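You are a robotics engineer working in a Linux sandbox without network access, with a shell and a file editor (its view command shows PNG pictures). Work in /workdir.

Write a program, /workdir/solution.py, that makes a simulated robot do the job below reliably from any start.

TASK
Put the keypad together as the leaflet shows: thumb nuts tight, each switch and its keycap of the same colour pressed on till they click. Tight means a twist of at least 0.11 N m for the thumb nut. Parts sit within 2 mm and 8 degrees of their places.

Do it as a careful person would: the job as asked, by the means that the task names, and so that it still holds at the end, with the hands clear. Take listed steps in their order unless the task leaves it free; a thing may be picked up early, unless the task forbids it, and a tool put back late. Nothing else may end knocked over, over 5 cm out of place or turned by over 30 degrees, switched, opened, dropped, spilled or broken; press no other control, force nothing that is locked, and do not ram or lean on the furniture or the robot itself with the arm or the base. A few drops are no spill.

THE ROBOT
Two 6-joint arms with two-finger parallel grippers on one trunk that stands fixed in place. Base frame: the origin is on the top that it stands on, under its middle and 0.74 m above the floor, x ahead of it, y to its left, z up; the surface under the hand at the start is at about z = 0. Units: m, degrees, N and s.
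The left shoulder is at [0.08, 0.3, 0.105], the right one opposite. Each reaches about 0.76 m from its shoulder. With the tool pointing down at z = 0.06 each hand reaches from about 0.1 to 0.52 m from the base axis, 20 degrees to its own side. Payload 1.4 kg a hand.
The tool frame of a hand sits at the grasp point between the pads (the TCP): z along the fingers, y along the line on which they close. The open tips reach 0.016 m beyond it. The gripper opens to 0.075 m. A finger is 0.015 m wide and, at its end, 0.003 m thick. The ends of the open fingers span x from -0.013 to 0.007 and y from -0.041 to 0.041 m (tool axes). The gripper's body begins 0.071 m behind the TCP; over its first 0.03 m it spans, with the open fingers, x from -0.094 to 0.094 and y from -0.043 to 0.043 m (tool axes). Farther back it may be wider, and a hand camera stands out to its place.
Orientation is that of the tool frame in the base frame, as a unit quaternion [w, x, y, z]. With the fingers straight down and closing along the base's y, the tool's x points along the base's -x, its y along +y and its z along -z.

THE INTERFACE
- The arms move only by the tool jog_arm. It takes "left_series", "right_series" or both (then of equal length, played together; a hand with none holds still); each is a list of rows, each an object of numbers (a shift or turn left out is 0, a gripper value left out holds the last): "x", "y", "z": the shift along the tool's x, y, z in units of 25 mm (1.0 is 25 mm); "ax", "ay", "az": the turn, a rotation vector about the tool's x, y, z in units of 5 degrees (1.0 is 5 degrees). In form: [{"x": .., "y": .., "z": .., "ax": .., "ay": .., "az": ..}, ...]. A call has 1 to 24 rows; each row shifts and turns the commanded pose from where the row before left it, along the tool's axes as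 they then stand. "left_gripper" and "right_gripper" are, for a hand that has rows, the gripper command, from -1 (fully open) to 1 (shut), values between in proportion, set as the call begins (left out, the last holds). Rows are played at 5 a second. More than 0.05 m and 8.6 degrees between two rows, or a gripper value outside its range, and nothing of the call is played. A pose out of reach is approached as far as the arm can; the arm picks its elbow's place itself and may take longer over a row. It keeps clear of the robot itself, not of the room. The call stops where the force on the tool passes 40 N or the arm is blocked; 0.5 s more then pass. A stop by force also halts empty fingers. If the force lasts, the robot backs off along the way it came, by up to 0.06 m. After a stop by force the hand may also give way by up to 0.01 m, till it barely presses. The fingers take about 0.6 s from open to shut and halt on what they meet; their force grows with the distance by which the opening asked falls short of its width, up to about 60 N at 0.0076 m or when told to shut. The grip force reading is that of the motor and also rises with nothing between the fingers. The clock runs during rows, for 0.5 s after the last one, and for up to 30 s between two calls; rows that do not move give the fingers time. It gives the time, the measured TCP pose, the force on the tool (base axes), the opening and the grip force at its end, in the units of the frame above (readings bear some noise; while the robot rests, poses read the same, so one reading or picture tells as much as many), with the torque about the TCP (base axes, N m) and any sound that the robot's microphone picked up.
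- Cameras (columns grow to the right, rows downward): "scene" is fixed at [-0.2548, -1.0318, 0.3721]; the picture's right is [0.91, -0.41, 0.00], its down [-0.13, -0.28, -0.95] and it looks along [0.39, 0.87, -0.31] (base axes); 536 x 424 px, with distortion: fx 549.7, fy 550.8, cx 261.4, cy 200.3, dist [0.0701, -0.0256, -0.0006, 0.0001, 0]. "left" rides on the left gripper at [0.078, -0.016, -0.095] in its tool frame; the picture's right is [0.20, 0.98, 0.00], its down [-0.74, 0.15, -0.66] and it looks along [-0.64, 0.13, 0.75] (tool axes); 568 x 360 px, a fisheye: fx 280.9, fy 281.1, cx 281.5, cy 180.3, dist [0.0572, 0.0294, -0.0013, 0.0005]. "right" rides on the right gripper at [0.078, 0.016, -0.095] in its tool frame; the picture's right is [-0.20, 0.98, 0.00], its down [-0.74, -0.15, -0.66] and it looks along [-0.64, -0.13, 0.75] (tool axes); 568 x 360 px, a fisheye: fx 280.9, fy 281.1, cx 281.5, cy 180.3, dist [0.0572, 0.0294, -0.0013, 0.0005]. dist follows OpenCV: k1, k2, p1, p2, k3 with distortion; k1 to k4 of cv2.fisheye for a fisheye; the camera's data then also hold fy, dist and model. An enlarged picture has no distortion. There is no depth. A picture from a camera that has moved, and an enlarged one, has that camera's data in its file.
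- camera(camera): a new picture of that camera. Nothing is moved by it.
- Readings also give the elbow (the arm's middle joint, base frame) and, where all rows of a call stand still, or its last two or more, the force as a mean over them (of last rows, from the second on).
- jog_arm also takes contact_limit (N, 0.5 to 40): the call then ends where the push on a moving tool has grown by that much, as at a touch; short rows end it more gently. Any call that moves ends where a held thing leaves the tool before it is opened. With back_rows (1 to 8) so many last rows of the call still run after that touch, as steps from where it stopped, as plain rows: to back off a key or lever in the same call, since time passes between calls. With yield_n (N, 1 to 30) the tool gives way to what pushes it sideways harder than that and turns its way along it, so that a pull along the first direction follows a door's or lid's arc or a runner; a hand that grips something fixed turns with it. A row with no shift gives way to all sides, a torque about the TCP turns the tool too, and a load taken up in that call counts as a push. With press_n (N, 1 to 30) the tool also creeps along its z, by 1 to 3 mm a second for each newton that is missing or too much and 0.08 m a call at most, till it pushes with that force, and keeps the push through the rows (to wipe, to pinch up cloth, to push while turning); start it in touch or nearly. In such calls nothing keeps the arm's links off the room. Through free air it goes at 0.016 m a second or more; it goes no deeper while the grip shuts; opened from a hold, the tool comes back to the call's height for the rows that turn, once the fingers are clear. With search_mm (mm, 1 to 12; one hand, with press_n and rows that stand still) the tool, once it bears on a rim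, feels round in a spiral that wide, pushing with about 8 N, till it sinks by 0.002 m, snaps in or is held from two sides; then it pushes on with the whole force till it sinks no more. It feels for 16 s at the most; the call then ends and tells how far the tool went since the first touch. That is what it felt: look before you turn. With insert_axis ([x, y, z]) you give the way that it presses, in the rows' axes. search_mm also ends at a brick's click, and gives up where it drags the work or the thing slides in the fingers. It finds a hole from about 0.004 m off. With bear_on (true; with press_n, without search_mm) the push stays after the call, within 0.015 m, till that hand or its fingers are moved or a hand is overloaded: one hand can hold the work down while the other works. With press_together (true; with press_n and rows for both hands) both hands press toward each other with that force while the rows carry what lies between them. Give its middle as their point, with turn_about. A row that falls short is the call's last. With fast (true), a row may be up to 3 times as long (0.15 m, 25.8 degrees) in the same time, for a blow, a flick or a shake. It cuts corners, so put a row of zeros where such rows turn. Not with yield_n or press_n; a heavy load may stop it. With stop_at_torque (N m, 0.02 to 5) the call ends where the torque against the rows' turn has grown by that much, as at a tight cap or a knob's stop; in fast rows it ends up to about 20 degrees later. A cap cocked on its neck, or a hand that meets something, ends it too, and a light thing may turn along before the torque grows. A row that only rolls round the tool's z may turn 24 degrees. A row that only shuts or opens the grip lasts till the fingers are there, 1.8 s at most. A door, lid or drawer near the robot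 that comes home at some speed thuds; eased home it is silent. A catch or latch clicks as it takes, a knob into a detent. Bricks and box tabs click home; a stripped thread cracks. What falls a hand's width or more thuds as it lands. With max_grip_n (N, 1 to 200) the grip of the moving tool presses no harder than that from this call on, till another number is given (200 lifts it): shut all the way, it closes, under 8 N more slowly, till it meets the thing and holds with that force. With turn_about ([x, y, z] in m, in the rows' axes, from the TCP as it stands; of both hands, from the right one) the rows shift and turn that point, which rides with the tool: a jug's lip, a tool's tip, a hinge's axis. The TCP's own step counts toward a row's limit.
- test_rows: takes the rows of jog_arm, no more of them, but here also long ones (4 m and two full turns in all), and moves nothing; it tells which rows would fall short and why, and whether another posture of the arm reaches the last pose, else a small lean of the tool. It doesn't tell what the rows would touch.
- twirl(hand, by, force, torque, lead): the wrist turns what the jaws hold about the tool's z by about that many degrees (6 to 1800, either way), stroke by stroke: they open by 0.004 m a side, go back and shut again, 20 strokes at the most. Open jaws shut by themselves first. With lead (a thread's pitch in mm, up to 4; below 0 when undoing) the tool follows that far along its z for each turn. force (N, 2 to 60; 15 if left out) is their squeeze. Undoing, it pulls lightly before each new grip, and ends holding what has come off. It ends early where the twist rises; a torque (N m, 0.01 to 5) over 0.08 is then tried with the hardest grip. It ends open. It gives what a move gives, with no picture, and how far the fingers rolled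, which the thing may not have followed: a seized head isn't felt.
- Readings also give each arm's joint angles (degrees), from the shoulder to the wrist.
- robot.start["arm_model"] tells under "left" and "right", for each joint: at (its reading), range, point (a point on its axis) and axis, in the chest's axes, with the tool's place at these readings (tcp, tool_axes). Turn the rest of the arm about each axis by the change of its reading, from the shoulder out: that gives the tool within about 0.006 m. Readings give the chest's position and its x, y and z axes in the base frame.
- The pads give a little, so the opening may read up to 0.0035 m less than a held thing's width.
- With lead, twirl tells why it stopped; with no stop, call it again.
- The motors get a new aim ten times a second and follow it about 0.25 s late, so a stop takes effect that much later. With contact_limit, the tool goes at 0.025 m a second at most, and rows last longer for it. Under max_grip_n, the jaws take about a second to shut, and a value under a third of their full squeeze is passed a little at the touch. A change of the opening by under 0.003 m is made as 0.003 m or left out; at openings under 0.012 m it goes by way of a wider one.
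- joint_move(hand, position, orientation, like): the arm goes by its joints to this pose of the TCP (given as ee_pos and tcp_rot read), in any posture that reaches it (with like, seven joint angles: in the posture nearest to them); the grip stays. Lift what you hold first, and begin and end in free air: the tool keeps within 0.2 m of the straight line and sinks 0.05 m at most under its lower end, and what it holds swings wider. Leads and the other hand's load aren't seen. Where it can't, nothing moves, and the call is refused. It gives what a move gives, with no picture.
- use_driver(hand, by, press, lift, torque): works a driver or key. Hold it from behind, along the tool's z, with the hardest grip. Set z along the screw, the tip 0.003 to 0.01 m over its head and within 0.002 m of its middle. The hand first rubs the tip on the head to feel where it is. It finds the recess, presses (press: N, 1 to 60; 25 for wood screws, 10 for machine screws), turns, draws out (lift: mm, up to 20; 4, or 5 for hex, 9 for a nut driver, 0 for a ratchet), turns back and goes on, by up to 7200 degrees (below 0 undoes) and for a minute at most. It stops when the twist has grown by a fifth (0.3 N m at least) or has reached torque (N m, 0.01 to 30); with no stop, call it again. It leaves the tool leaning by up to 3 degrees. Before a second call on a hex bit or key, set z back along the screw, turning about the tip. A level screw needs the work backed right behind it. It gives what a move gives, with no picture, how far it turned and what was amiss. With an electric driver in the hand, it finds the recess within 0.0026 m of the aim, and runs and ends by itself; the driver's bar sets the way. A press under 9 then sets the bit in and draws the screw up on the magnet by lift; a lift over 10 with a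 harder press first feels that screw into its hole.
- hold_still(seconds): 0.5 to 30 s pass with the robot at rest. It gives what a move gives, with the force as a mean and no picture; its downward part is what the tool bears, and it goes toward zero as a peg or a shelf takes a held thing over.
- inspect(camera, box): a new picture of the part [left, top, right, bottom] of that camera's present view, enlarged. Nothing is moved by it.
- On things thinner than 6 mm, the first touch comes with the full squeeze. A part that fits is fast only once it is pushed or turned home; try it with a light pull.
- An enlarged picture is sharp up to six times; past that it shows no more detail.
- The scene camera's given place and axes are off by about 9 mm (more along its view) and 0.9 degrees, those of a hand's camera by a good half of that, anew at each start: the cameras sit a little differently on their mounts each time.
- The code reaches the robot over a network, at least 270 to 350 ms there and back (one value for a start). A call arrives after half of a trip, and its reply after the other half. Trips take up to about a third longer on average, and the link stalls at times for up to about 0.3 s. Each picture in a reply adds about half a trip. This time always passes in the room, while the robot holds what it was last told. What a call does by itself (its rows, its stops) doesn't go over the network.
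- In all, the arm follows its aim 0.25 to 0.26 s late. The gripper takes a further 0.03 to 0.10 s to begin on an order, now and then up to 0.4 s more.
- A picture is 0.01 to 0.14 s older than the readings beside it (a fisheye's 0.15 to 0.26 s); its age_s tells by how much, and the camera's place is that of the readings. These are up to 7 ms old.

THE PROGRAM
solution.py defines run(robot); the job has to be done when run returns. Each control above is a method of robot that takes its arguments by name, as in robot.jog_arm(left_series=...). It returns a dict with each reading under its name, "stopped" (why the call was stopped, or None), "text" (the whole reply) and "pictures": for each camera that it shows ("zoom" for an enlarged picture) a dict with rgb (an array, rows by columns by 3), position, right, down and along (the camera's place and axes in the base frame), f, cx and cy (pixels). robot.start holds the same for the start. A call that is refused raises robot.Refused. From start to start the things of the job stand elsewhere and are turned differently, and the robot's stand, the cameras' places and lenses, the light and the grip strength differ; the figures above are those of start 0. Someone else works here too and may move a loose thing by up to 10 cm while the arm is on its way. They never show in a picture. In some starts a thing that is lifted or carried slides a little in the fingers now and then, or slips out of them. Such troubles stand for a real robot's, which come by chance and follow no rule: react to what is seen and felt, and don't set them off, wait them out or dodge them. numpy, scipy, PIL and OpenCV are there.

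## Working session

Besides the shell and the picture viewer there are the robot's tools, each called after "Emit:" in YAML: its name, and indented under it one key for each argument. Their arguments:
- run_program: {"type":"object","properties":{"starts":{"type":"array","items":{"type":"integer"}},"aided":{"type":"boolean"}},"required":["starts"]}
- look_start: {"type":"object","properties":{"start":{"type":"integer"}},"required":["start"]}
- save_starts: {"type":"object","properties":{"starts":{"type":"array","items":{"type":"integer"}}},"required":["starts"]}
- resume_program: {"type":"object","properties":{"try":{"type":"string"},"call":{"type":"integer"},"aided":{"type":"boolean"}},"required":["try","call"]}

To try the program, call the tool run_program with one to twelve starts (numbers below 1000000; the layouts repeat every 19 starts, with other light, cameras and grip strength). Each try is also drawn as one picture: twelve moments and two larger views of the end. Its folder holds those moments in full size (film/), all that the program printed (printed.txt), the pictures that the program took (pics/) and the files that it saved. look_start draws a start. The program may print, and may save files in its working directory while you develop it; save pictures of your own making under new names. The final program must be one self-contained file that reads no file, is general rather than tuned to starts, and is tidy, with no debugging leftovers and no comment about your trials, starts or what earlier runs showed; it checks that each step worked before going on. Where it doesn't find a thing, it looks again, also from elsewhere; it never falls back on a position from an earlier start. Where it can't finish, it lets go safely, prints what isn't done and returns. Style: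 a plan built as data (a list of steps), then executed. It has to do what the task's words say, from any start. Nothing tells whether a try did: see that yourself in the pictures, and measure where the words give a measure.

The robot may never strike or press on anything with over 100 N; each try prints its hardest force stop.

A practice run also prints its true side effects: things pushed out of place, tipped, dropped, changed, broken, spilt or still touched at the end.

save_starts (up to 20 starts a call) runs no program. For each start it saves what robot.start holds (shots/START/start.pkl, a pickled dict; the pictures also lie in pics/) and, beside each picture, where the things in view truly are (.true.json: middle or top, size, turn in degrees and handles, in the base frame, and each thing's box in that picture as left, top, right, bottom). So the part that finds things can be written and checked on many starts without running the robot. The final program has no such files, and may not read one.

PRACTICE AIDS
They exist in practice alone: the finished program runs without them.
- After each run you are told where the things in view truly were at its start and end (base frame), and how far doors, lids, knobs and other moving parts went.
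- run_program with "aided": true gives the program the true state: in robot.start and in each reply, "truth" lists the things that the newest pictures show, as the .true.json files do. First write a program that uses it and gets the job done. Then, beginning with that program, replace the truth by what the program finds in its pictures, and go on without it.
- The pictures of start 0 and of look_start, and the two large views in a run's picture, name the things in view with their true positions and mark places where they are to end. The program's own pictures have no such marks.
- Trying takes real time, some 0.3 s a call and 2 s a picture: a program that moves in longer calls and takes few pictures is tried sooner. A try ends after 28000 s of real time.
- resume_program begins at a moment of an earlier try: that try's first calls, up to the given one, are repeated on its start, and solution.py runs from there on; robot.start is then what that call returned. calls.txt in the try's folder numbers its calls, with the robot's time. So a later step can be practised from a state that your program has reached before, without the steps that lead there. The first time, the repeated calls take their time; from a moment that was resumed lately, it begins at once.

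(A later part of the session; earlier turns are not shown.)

```bash
cd /workdir && ls && wc -l src/* && cat build.sh dv.sh && cat solution.py | head -50
```

```text
__pycache__
b1.py
base_wake.txt
build.sh
built_a.py
c1.py
c2.py
dev.py
dev2.py
dv.sh
e1.py
e2.py
e3.py
e4.py
e5.py
e6.py
e7.py
ed.py
exp.py
fing.pkl
g1.py
geo.py
head.txt
k1.py
k2.py
k3.py
k4.py
k5.py
k6.py
k7.py
kin.py
lg.sh
lib.py
log.txt
m1.py
m2.py
mont.py
n1.py
n2.py
n3.py
o1.txt
o2.txt
p1.py
p2.py
pics
q1.py
q2.py
q3.py
q4.py
q5.py
q6.py
q7.py
q8.py
q9.py
r_all.py
rect.py
rp.py
rs.sh
runs
s1.py
s2.py
shots
sm.sh
solution.py
src
src_a
start0
t1.py
t10.py
t11.py
t12.py
t13.py
t14.py
t15.py
t16.py
t17.py
t18.py
t19.py
t2.py
t20.py
t21.py
t3.py
t4.py
t5.py
t6.py
t7.py
t8.py
t9.py
tracing.py
v
x1.py
x2.py
x3.py
x_boardplate.py
x_cap.py
x_nut.py
x_switch.py
   100 src/a_geom.py
   193 src/b_shapes.py
   252 src/c_fit.py
    73 src/d_chain.py
   341 src/e_arm.py
   201 src/f_find.py
   247 src/g_room.py
   318 src/h_plan.py
   240 src/i_eyes.py
   341 src/j_hands.py
   213 src/k_job.py
  2519 total
#!/bin/bash
cd /workdir; cat head.txt src/*.py > solution.py; python -m py_compile solution.py && wc -l solution.py
#!/bin/bash
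# usage: dv.sh LAST [RESUME]
cat > /workdir/solution.py <<F
import sys; sys.path.insert(0,'/workdir')
import trace as _t
def run(robot): _t.run(robot,$1,${2:-None})
F
sed -i 's/import trace as/import tracing as/' /workdir/solution.py
import sys; sys.path.insert(0,'/workdir')
from tracing import *
import tracing
def run(robot):
    job,D.n=pickle.load(open('/workdir/runs/056_start32/step2.pkl','rb')); job.link.robot=robot
    H=job.hands
    _scan=Lookout.scan
    def scan(s,a):
        _scan(s,a); log('   YMAX %.3f'%GROUND[s.room.inside][:,1].max(),a.q.round())
    Lookout.scan=scan
    H.search([Thing('nut','brass')])
    job.withdraw()
```

```bash
cd /workdir && cat src/k_job.py src/j_hands.py
```

```text
# ---------------------------------------------------------------- the job

@dataclass(frozen=True)
class Step:
    """What is done to which part, and where along the case (mm)."""
    action: str
    kind: str
    colour: str = None
    x: float = 0.0

    def __str__(self):
        return " ".join(filter(None, (self.action, "the", self.colour, self.kind)))


PLAN = [Step("stand", "case"),
        Step("lay", "board"),
        Step("lay", "plate"),
        *(Step("tighten", "nut", "brass", x) for x in STUDS),
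        *(Step("click", "switch", colour, x) for colour, x in zip(COLOURS, HOLES)),
        *(Step("click", "keycap", colour, x) for colour, x in zip(COLOURS, HOLES))]
TRIES = 8
MISHAPS = (Trouble, ArithmeticError, LookupError, TypeError, ValueError, cv2.error)


class Job:
    """Carries out steps. An action goes on from whatever state a trouble has left."""

    def __init__(self, robot, plan):
        self.plan, self.things = plan, [Thing(step.kind, step.colour) for step in plan]
        self.case, self.link = self.things[0], Link(robot)
        self.hands = Hands(self.link, self.things)
        self.planner, self.lookout = self.hands.planner, self.hands.lookout
        self.placed = {}

    def do(self, step):
        """Try a step till it has worked; tell whether it has."""
        for _ in range(TRIES):
            try:
                getattr(self, step.action)(step)
                return True
            except MISHAPS as trouble:
                print(f"{step}: {trouble}")
                self.recover()
        return False

    def recover(self):
        """Take stock of what the hands hold, and get them clear."""
        for arm in self.hands.arms:
            with contextlib.suppress(*MISHAPS):
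                arm.play([STILL] * 2)
                if arm.part and arm.opening < 0.003:
                    arm.part.left_by(arm)
                    arm.part.found, arm.part = False, None
                if not arm.part and arm.pose[2, 3] < 0.06:
                    self.hands.let_go(arm)
                elif arm.pose[2, 3] < 0.06:
                    arm.rise(0.02)
                if arm.part and (arm.part is self.case or not arm.grip_score):
                    self.put_aside(arm)

    def put_aside(self, arm, step=None):
        """Put the held part down on the table, ready for its step."""
        if arm.part is self.case:
            return self.hands.put_down(arm, self.planner.on_floor(self.case))
        for _ in range(TRIES):
            P = self.planner.put_down_pose(arm, step or self.plan[self.things.index(arm.part)])
            if self.hands.permits(arm, [P @ inv(arm.grip)]):
                return self.hands.put_down(arm, P)
        raise Trouble(f"there is no way to put the {arm.part} down")

    def stand(self, step):
        """Find everything, and see to it that the case stands where all of it can be worked on."""
        if not self.hands.awake:
            self.hands.wake()
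        self.hands.find([self.case])
        self.move_case(self.plan[self.plan.index(step) + 1:])

    def move_case(self, steps):
        """Set the case where these steps are better in reach, if there is such a place; tell whether there is."""
        for arm in self.hands.arms:
            if arm.part:
                self.put_aside(arm)
        move = self.planner.case_move(steps)
        if move:
            arm, grasp, goal = move
            poses = [grasp.on(resting(self.case)), grasp.on(goal)]
            if not self.hands.permits(arm, poses, HANDLING["case"].opening):
                raise Trouble("the case can't be held that way")
            if not self.hands.approach(arm, self.case, grasp):
                raise Trouble("the case isn't where it was")
            self.hands.pick(arm, self.case, grasp)
            self.hands.put_down(arm, goal)
            self.lookout.sight(arm)
        return bool(move)

    def choose(self, step):
        """The loose part to take for a step, and the arm and grasp for it."""
        loose = [thing for thing in self.things if (thing.kind, thing.colour) == (step.kind, step.colour)
                 and thing.site is None]
        for thing, arm, grasp in itertools.islice(self.planner.choices(step, self.hands.find(loose)), 120):
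            if self.hands.permits(arm, [grasp.on(self.planner.on_floor(thing))], HANDLING[thing.kind].opening):
                return thing, arm, grasp
        for thing in loose:
            thing.found = False
        raise Trouble("there is no way to take it")

    def fetch(self, step):
        """The arm that holds the step's part, after picking it up if need be."""
        for _ in range(6):
            for arm in self.hands.arms:
                if arm.part:
                    return arm
            thing, arm, grasp = self.choose(step)
            if self.hands.approach(arm, thing, grasp):
                self.hands.pick(arm, thing, grasp)
        raise Trouble("it isn't where it was")

    def bring(self, step):
        """Get the step's part onto its seat, by way of other places if need be. Gives the tool's lag there."""
        relays = 0
        for _ in range(TRIES):
            self.hands.find([self.case])
            least = self.planner.least(step, self.case.T)
            if least == np.inf:
                if not self.move_case(self.plan[self.plan.index(step):]):
                    raise Trouble("its seat is out of reach")
                continue
            arm = self.fetch(step)
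            cost, site, poses = self.planner.ending(self.planner.seating_space(), arm, step, arm.grip, self.case.T)
            if site is None or (relays < 2 and cost > DETOUR + least):
                relays += 1
                self.put_aside(arm, step)
                continue
            if not self.hands.permits(arm, poses):
                continue
            lag = self.hands.seat(arm, site)
            if lag is not None:
                part, arm.part = arm.part, None
                part.case, part.site = self.case, raised(site, HANDLING[step.kind].rest * MM)
                self.placed[step] = arm, part
                return lag
        raise Trouble("it can't be brought to its seat")

    def check(self, step, aside, tilt):
        """See that the step's part lies on its seat, and give its height over it (mm). Else it is loose again."""
        arm, part = self.placed[step]
        T, view = self.lookout.locate_on_case(arm, part)
        if T is not None:
            off = (T[:3, 3] - site_of(step)[:3, 3]) / MM
            if norm(off[:2]) < aside and gap(T, part.site)[1] < tilt:
                return off[2]
        part.seen(view, part.T if T is None else self.case.T @ T, moved=True)
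        part.site, part.found, part.stops = None, T is not None, 0
        del self.placed[step]
        raise Trouble("it doesn't lie on its seat")

    def lay(self, step):
        if step not in self.placed:
            lag = self.bring(step)
            self.hands.let_go(self.placed[step][0], lag)
        self.check(step, 1.3, 2.0)

    def tighten(self, step):
        in_hand = step not in self.placed
        if in_hand:
            self.bring(step)
        else:
            self.check(step, 2.0, 8.0)
        arm, nut = self.placed[step]
        while nut.stops < 2:
            self.hands.screw_down(arm, nut, in_hand)
            in_hand, nut.stops = False, nut.stops + 1
            self.hands.let_go(arm)
            height = self.check(step, 2.0, 8.0)
            nut.site = at_height(nut.site, site_of(step)[2, 3] + (height > 1.8) * height * MM)
            if height <= 1.8:
                return
        raise Trouble("it is tight but not down")

    def click(self, step):
        if step not in self.placed:
            self.bring(step)
            arm = self.placed[step][0]
            arm.shut(200)
            self.hands.press_home(arm)
            self.hands.let_go(arm)
        part = self.placed[step][1]
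        self.check(step, 2.0, 8.0)
        if not self.link.clicked:
            self.placed[step] = self.hands.tap(part), part
            self.check(step, 2.0, 8.0)
        if not self.link.clicked:
            raise Trouble("it hasn't clicked")
        part.site = at_height(part.site, site_of(step)[2, 3])

    def withdraw(self):
        """Put down whatever is held and take the hands away."""
        for arm in self.hands.arms:
            with contextlib.suppress(*MISHAPS):
                if arm.part:
                    self.put_aside(arm)
        for arm in self.hands.arms:
            with contextlib.suppress(*MISHAPS):
                self.hands.park(arm)


def run(robot):
    job = Job(robot, PLAN)
    undone = list(itertools.dropwhile(job.do, PLAN))
    job.withdraw()
    print("Not done: " + ", ".join(map(str, undone)) if undone else "The keypad is put together.")


# ---------------------------------------------------------------- what the hands do

STATIONS = [(azimuth, radius, height, roll) for azimuth in range(-75, 121, 15) for roll in (-90, 0, 90)
            for radius, height in ((0.27, 0.15), (0.33, 0.11))]
AIMS = ((0, 3), (0, 0), (0, 0), (0, 0), (0, 0.6), (0, -0.6), (0.7, 0), (-0.7, 0))  # the first feels for a stud's top
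LOOKS = 22
LAG = 4.0
TWIST = 0.2
PITCH = 0.8


class Hands:
    """The things that the arms can do. Each raises Trouble where it finds that it didn't work."""

    def __init__(self, link, things):
        self.link, self.things, self.case = link, things, things[0]
        self.arms = [Arm(link, name) for name in ("left", "right")]
        self.room, self.awake = Room(self.arms), False
        self.planner, self.lookout = Planner(self.room, things), Lookout(self.room, things)

    # ---- getting about

    def go(self, arm, goal, space=None):
        """Go to a posture by a safe route."""
        load = load_points(arm.part.shape, arm.grip) if arm.part else None
        for route in itertools.islice((space or self.planner.space()).routes(arm, goal, arm.opening, load), 8):
            poses = arm.path(route)
            if not any(arm.shortfalls(poses)):
                arm.trace(poses)
                return
        raise Trouble(f"the {arm.name} arm finds no safe way")

    def park(self, arm):
        if np.abs(arm.q - arm.parking).max() > 8:
            self.go(arm, arm.parking)

    def make_way(self, arm):
        self.park(next(other for other in self.arms if other is not arm))

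    def permits(self, arm, poses, opening=None):
        """Whether the robot lets the tool take all these poses, with the fingers so far open."""
        if any(map(arm.cramped, poses)):
            self.make_way(arm)
            if opening and abs(arm.opening - opening) > 3 * MM:
                arm.open(opening)
        return all([arm.allowed(T) for T in poses])

    def travel(self, arm, T):
        """Bring the tool to a pose in free air, with the other arm out of the way."""
        self.make_way(arm)
        goal = arm.joints(T, 0)
        if goal is None:
            raise Trouble(f"a pose is out of the {arm.name} arm's reach")
        if np.any(np.greater(gap(arm.pose, T), (0.02, 10))):
            self.go(arm, goal)
        if gap(arm.pose, T)[0] > 0.05:
            raise Trouble(f"the {arm.name} arm didn't arrive")
        arm.move(T, rest=1)

    # ---- looking about

    def wake(self):
        """Draw the arms in, find how their cameras sit, and look over the whole table."""
        self.room.views = self.room.views or [HandView(arm.lens, arm) for arm in self.arms]
        self.room.chart(self.things)
        for arm in self.arms:
            for azimuth in (0, -25, -50):
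                if not arm.mount_known:
                    self.travel(arm, arm.station(azimuth, 0.24, 0.14))
                    arm.parking = arm.q if azimuth == 0 else arm.parking
                    arm.find_mount()
            if not arm.mount_known:
                raise Trouble(f"the {arm.name} camera doesn't make out its fingers")
        self.search(self.things, whole=True)
        self.planner.margin = 0.009
        space = self.planner.space()
        for arm in self.arms:
            postures = [arm.drawn_in(base, 0.23, 0) for base in (-25, -10, 0, 15)]
            arm.parking = min(postures, key=lambda q: round(space.risk(arm, q, 0.04) / 2))
        self.awake = True

    def search(self, things, whole=False):
        """Look from place after place, first near where they were, till these things are found."""
        points = GROUND[::5, ::5]
        reach = np.min([np.linalg.norm(points - arm.chain.foot, axis=-1) for arm in self.arms], 0)
        worth = 1.0 * ((reach > 0.07) & (reach < 0.62) & (points[..., 0] > -0.04))
        for thing in things:
            if thing.sighting and not thing.found:
                worth *= 1 + 40 * np.exp(-0.5 * (np.linalg.norm(points - thing.middle, axis=-1) / 0.07) ** 2)
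        stations = [(arm, T, arm.overlooks(T, points)) for arm in self.arms
                    for T in (arm.station(*station) for station in STATIONS)]
        self.lookout.no_parts.clear()
        for _ in range(36):
            missing = [thing for thing in things if not thing.found]
            if not missing and not whole:
                break
            space, weight = self.planner.space(), worth * np.where(self.room.tall[::5, ::5] < 0.15, 1, 0.15)
            gains = [(weight * shown).sum() / (1 + norm(T[:3, 3] - arm.pose[:3, 3])) for arm, T, shown in stations]
            safe = (k for k in np.argsort(gains)[::-1] if space.cost(stations[k][0], [stations[k][1]], 0.02) < 8)
            best = next(safe, None)
            if best is None or (not missing and gains[best] < 110):
                break
            arm, T, shown = stations.pop(best)
            with contextlib.suppress(Trouble):
                if not arm.part and arm.opening > 0.016:
                    arm.open(0.013)
                self.travel(arm, T)
                self.lookout.scan(arm)
                worth *= 1 - 0.9 * shown
        self.room.chart(self.things, afresh=True)

    def find(self, things):
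        """Those of the things whose places are known, looking for them if none is."""
        if not any(thing.found for thing in things):
            self.search(things[:1])
        if not any(thing.found for thing in things):
            raise Trouble(f"the {things[0]} isn't to be found")
        return [thing for thing in things if thing.found]

    # ---- picking up and putting down

    def approach(self, arm, thing, grasp):
        """Stand off from a thing and look at it; tell whether it lies as expected."""
        expected = grasp.on(resting(thing))
        self.planner.failed.append((arm, expected))
        self.travel(arm, expected @ shift(z=-STAND_OFF))
        arm.open(HANDLING[thing.kind].opening)
        thing.found = self.lookout.confirm(arm, thing)
        as_expected = thing.found and np.all(np.less(gap(expected, grasp.on(resting(thing))), (0.012, 12)))
        if thing.found and not as_expected:
            self.planner.failed.pop()
        return as_expected and arm.allowed(grasp.on(resting(thing)))

    def pick(self, arm, thing, grasp):
        """Take a thing that the hand stands off from, and lift it."""
        handling = HANDLING[thing.kind]
        for back in (0.02, 0.007):
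            expected = grasp.on(resting(thing))
            arm.settle(expected @ shift(z=-back), 1.5 * MM, 2)
            thing.found = self.lookout.confirm(arm, thing, 0.008, learn=False)
            if not thing.found or np.any(np.greater(gap(expected, grasp.on(resting(thing))), (0.008, 15))):
                raise Trouble(f"the {thing} isn't where it was")
        T = grasp.on(resting(thing))
        thing.untouched = False
        arm.settle(T)
        if gap(arm.pose, T)[0] > 0.007:
            raise Trouble(f"the fingers don't get to the {thing}")
        grip = inv(arm.pose) @ resting(thing)
        if abs(T[2, 1]) > 0.12:  # canted fingers would wedge it against the table
            arm.shut(12)
            arm.move(raised(arm.pose, 5 * MM))
        arm.shut(handling.squeeze)
        if not -6 < arm.opening / MM - handling.width < 4:
            raise Trouble(f"the fingers didn't close on the {thing}")
        arm.part, arm.grip = thing, thing.squared(grip)
        arm.rise(0.015 if thing is self.case else 0.028)
        self.lookout.check_grip(arm)
        self.planner.failed.pop()

    def lower(self, arm, P):
        """Let the held part down toward a pose till something bears it. Gives how far the tool then lags (mm)."""
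        tool = P @ inv(arm.grip)
        sent = arm.pose[2, 3]
        while tool[2, 3] - 0.01 < arm.pose[2, 3] < sent + LAG * MM:
            sent -= 2 * MM
            arm.move(raised(blend(arm.pose, at_height(tool, arm.pose[2, 3]), 0.3), -2 * MM))
        return (arm.pose[2, 3] - sent) / MM

    def let_go(self, arm, lag=0.0):
        """Stop pushing, open and draw back."""
        if lag > 1:
            arm.move(raised(arm.pose, (lag - 1) * MM))
        if arm.part:
            arm.part.left_by(arm)
        arm.part = None
        arm.open(arm.opening + 0.012)
        arm.rise(0.03)

    def put_down(self, arm, P):
        T = P @ inv(arm.grip)
        self.travel(arm, raised(T, 0.02))
        arm.settle(raised(T, 0.006), 2 * MM, 2)
        lag = self.lower(arm, P)
        if arm.part.kind in SMALL and angle(P[:3, 2], Z) > UPRIGHT:
            with contextlib.suppress(Trouble):
                self.roll_upright(arm, lag)
        self.let_go(arm, lag)

    def roll_upright(self, arm, lag):
        """Hold a tilted part lightly and drag it over the table till it has turned upright between the pads."""
        arm.shut(3)
        tilts = []
        for _ in range(8):
            start, down = arm.read, np.clip(7 - lag, 0, 2)
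            way = (-6 * unit((arm.pose @ arm.grip)[:3, 2] * (1, 1, 0)) - down * Z) * MM
            arm.trace([pose(p=way * share) @ start for share in (0, 0.5, 1)], rest=1)
            lag += down + (arm.read - start)[2, 3] / MM
            self.lookout.check_grip(arm)
            tilts.append(angle((arm.pose @ arm.grip)[:3, 2], Z))
            if tilts[-1] < UPRIGHT or (len(tilts) > 3 and tilts[-1] > tilts[-4] - 5):
                break

    # ---- working on the keypad

    def miss(self, arm, site):
        """The held part's pose seen from its site, and how far it is to the side and over it (mm)."""
        self.lookout.sight(arm, afresh=False)
        Q = inv(self.case.T @ site) @ arm.pose @ arm.grip
        ends = np.outer((-1, 1), X) * 0.8 * arm.part.shape.corners[:, 0].max() * (arm.part.kind != "nut")
        return Q, np.linalg.norm((apply(Q, ends) - ends)[:, :2], axis=1).max() / MM, Q[2, 3] / MM

    def seat(self, arm, site):
        """Bring the held part onto its site. Gives the tool's lag there, or None if the case or the grip changed."""
        part, handling, before = arm.part, HANDLING[arm.part.kind], self.case.T @ site @ inv(arm.grip)
        aside = shift(y=0.04 * np.sign(apply(inv(self.case.T), arm.chain.foot)[1]) * (part.kind == "plate"))
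        self.travel(arm, raised(self.case.T @ aside @ site, (handling.rim + 15) * MM) @ inv(arm.grip))
        self.lookout.sight(arm)
        if np.any(np.greater(gap(before, self.case.T @ site @ inv(arm.grip)), (0.02, 8))):
            return None
        for height in (15, 7)[part.kind != "plate":]:
            arm.move(self.case.T @ site @ shift(z=(handling.rim + height) * MM) @ inv(arm.grip), rest=1)
        self.link.clicked = False
        for aim in AIMS[part.kind != "nut":]:
            sideways = inv(site) @ inv(self.case.T) @ arm.pose
            inside = -np.inf if aim == AIMS[0] else handling.rest + handling.doubt
            over, lag = self.feed(arm, site @ pose(p=sideways[:3, :2] @ aim * (MM, MM, 0)), inside)
            if over < inside:
                return lag
            if part.kind in SMALL and lag > LAG:  # the rim's height tells its distance better than its size does
                ray = apply(inv(self.case.T @ site), arm.camera().eye[:3, 3])
                site = site @ pose(p=ray / ray[2] * np.clip(over - handling.rim, -4, 4) * MM)
            arm.move(raised(arm.pose, (lag + 5) * MM), rest=1)
        arm.grip_score *= part.kind in LARGE
        raise Trouble(f"the {part} doesn't go onto its seat")

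    def feed(self, arm, site, inside):
        """Steer the held part down by sight till it stops, easing off whenever it bears on the rim askew.

        Below the height inside, a light touch is enough. Gives its height over the site and the tool's lag (mm).
        """
        handling, sent, over = HANDLING[arm.part.kind], np.inf, np.inf
        for look in range(LOOKS):
            before, (Q, aside, over) = over, self.miss(arm, site)
            high, caught = over > handling.rim + 1.2, over < handling.rim - 1.5
            sent = over if high and over < before - 1 else min(sent, over)
            lag, centred = over - sent, caught or aside < handling.play + 0.02 * look
            if lag > (2.5 if over < inside else 6.5) or over < inside - 3.1 or look == LOOKS - 1:
                return over, lag
            if centred:
                down = np.clip(over - handling.rim - 0.5, 2.5, 4) + 1.5 * caught
            else:
                down = np.clip(over - handling.rim - 0.8 * aside, 0, 4) + min(2 - lag, 0)
            sent -= down
            beyond = 0 if centred else -0.4 * MM * unit(Q[:3, 3] * (1, 1, 0))
            step = pose(blend(Q, np.eye(4), 0.8 if high else 0.3)[:3, :3], beyond + (over - down) * MM * Z)
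            arm.move(self.case.T @ site @ step @ inv(arm.grip), rest=1)

    def press_home(self, arm):
        """Push a part down till it clicks or a firm push is spent, then ease off without pulling."""
        calls = 0
        try:
            while not self.link.clicked and calls < 3:
                calls += 1
                arm.press(30, 10)
                if arm.force[2] > 27:
                    break
            if not self.link.clicked and arm.force[2] < 32:
                arm.move(raised(arm.pose, -5 * MM), step=0.002, rest=2, may_stop=True)
        finally:
            for _ in range(calls + 1):
                if arm.force[2] > 14:
                    arm.press(6, 11)
            for _ in range(3):
                if arm.force[2] > 6.5:
                    arm.move(raised(arm.pose, 2 * MM), rest=1)

    def tap(self, part):
        """Push a key down with the tips of the shut fingers."""
        rise = part.shape.corners[:, 2].max() - HANDLING[part.kind].tip * MM
        ways = self.planner.ranked(self.planner.space(), raised(part.T, rise),
                                   itertools.product(self.arms, grasps(part.kind)),
                                   lambda arm, grasp: abs(grasp.lean) / 4 + softness(arm, part.T))
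        for _, arm, grasp in ways:
            if self.permits(arm, [raised(part.T, rise) @ grasp.T]):
                break
        else:
            raise Trouble(f"the {part} is out of reach")
        for height in (0.015, 0.006):
            self.travel(arm, raised(part.T, rise + height) @ grasp.T)
            if arm.opening > 0.003:
                arm.shut(30)
            self.lookout.sight(arm, afresh=height > 0.01)
        arm.settle(raised(part.T, rise + 0.002) @ grasp.T, tries=2)
        self.press_home(arm)
        arm.rise(0.02)
        arm.open(HANDLING[part.kind].opening)
        return arm

    def screw_down(self, arm, nut, in_hand):
        """Turn a nut on its stud stroke by stroke, till it takes a twist well over the one asked."""
        handling, idle = HANDLING["nut"], [0.05]
        first, last = self.planner.arc(self.planner.seating_space(), arm, nut.T)[1:3]

        def hold(degrees):
            return nut.T @ Grasp("nut", degrees).T

        def turned():
            return first - 90 + wrap(heading(-(inv(nut.T) @ arm.pose)[:3, 0]) - first + 90)

        def sweep(start, end, **options):
            turns = np.linspace(start, end, int(abs(end - start) / 8.1) + 2)
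            return arm.trace([arm.aim(hold(degrees)) for degrees in turns], **options)

        if not in_hand:
            self.travel(arm, raised(hold(first), 0.025))
            arm.open(handling.opening)
        for stroke in range(int(3600 / (first - last))):
            if stroke or not in_hand:
                if stroke % 3 == in_hand:
                    arm.play([STILL])
                    self.lookout.sight(arm, nut, afresh=not stroke)
                arm.settle(hold(first), tries=3)
            arm.shut(200)
            if not 0.012 < arm.opening < 0.021:
                raise Trouble("the fingers didn't close on the nut")
            start = turned()
            stiff = sweep(start, last, may_stop=True, stop_at_torque=0.1) or arm.twist > np.median(idle) + 0.08
            idle += [arm.twist] * (not stiff)
            for degrees in turned() - np.arange(0, 42, 3) if stiff else ():
                if arm.twist < np.median(idle) + TWIST and degrees > last - 12:
                    sweep(degrees, degrees - 3)
            tight = arm.twist >= np.median(idle) + TWIST
            height = nut.site[2, 3] / MM - PITCH * (start - turned()) / 360
            nut.site = at_height(nut.site, max(height, handling.seat) * MM)
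            arm.open(handling.opening)
            if tight:
                return
            sweep(turned(), first)
        raise Trouble("the nut doesn't get tight")
```

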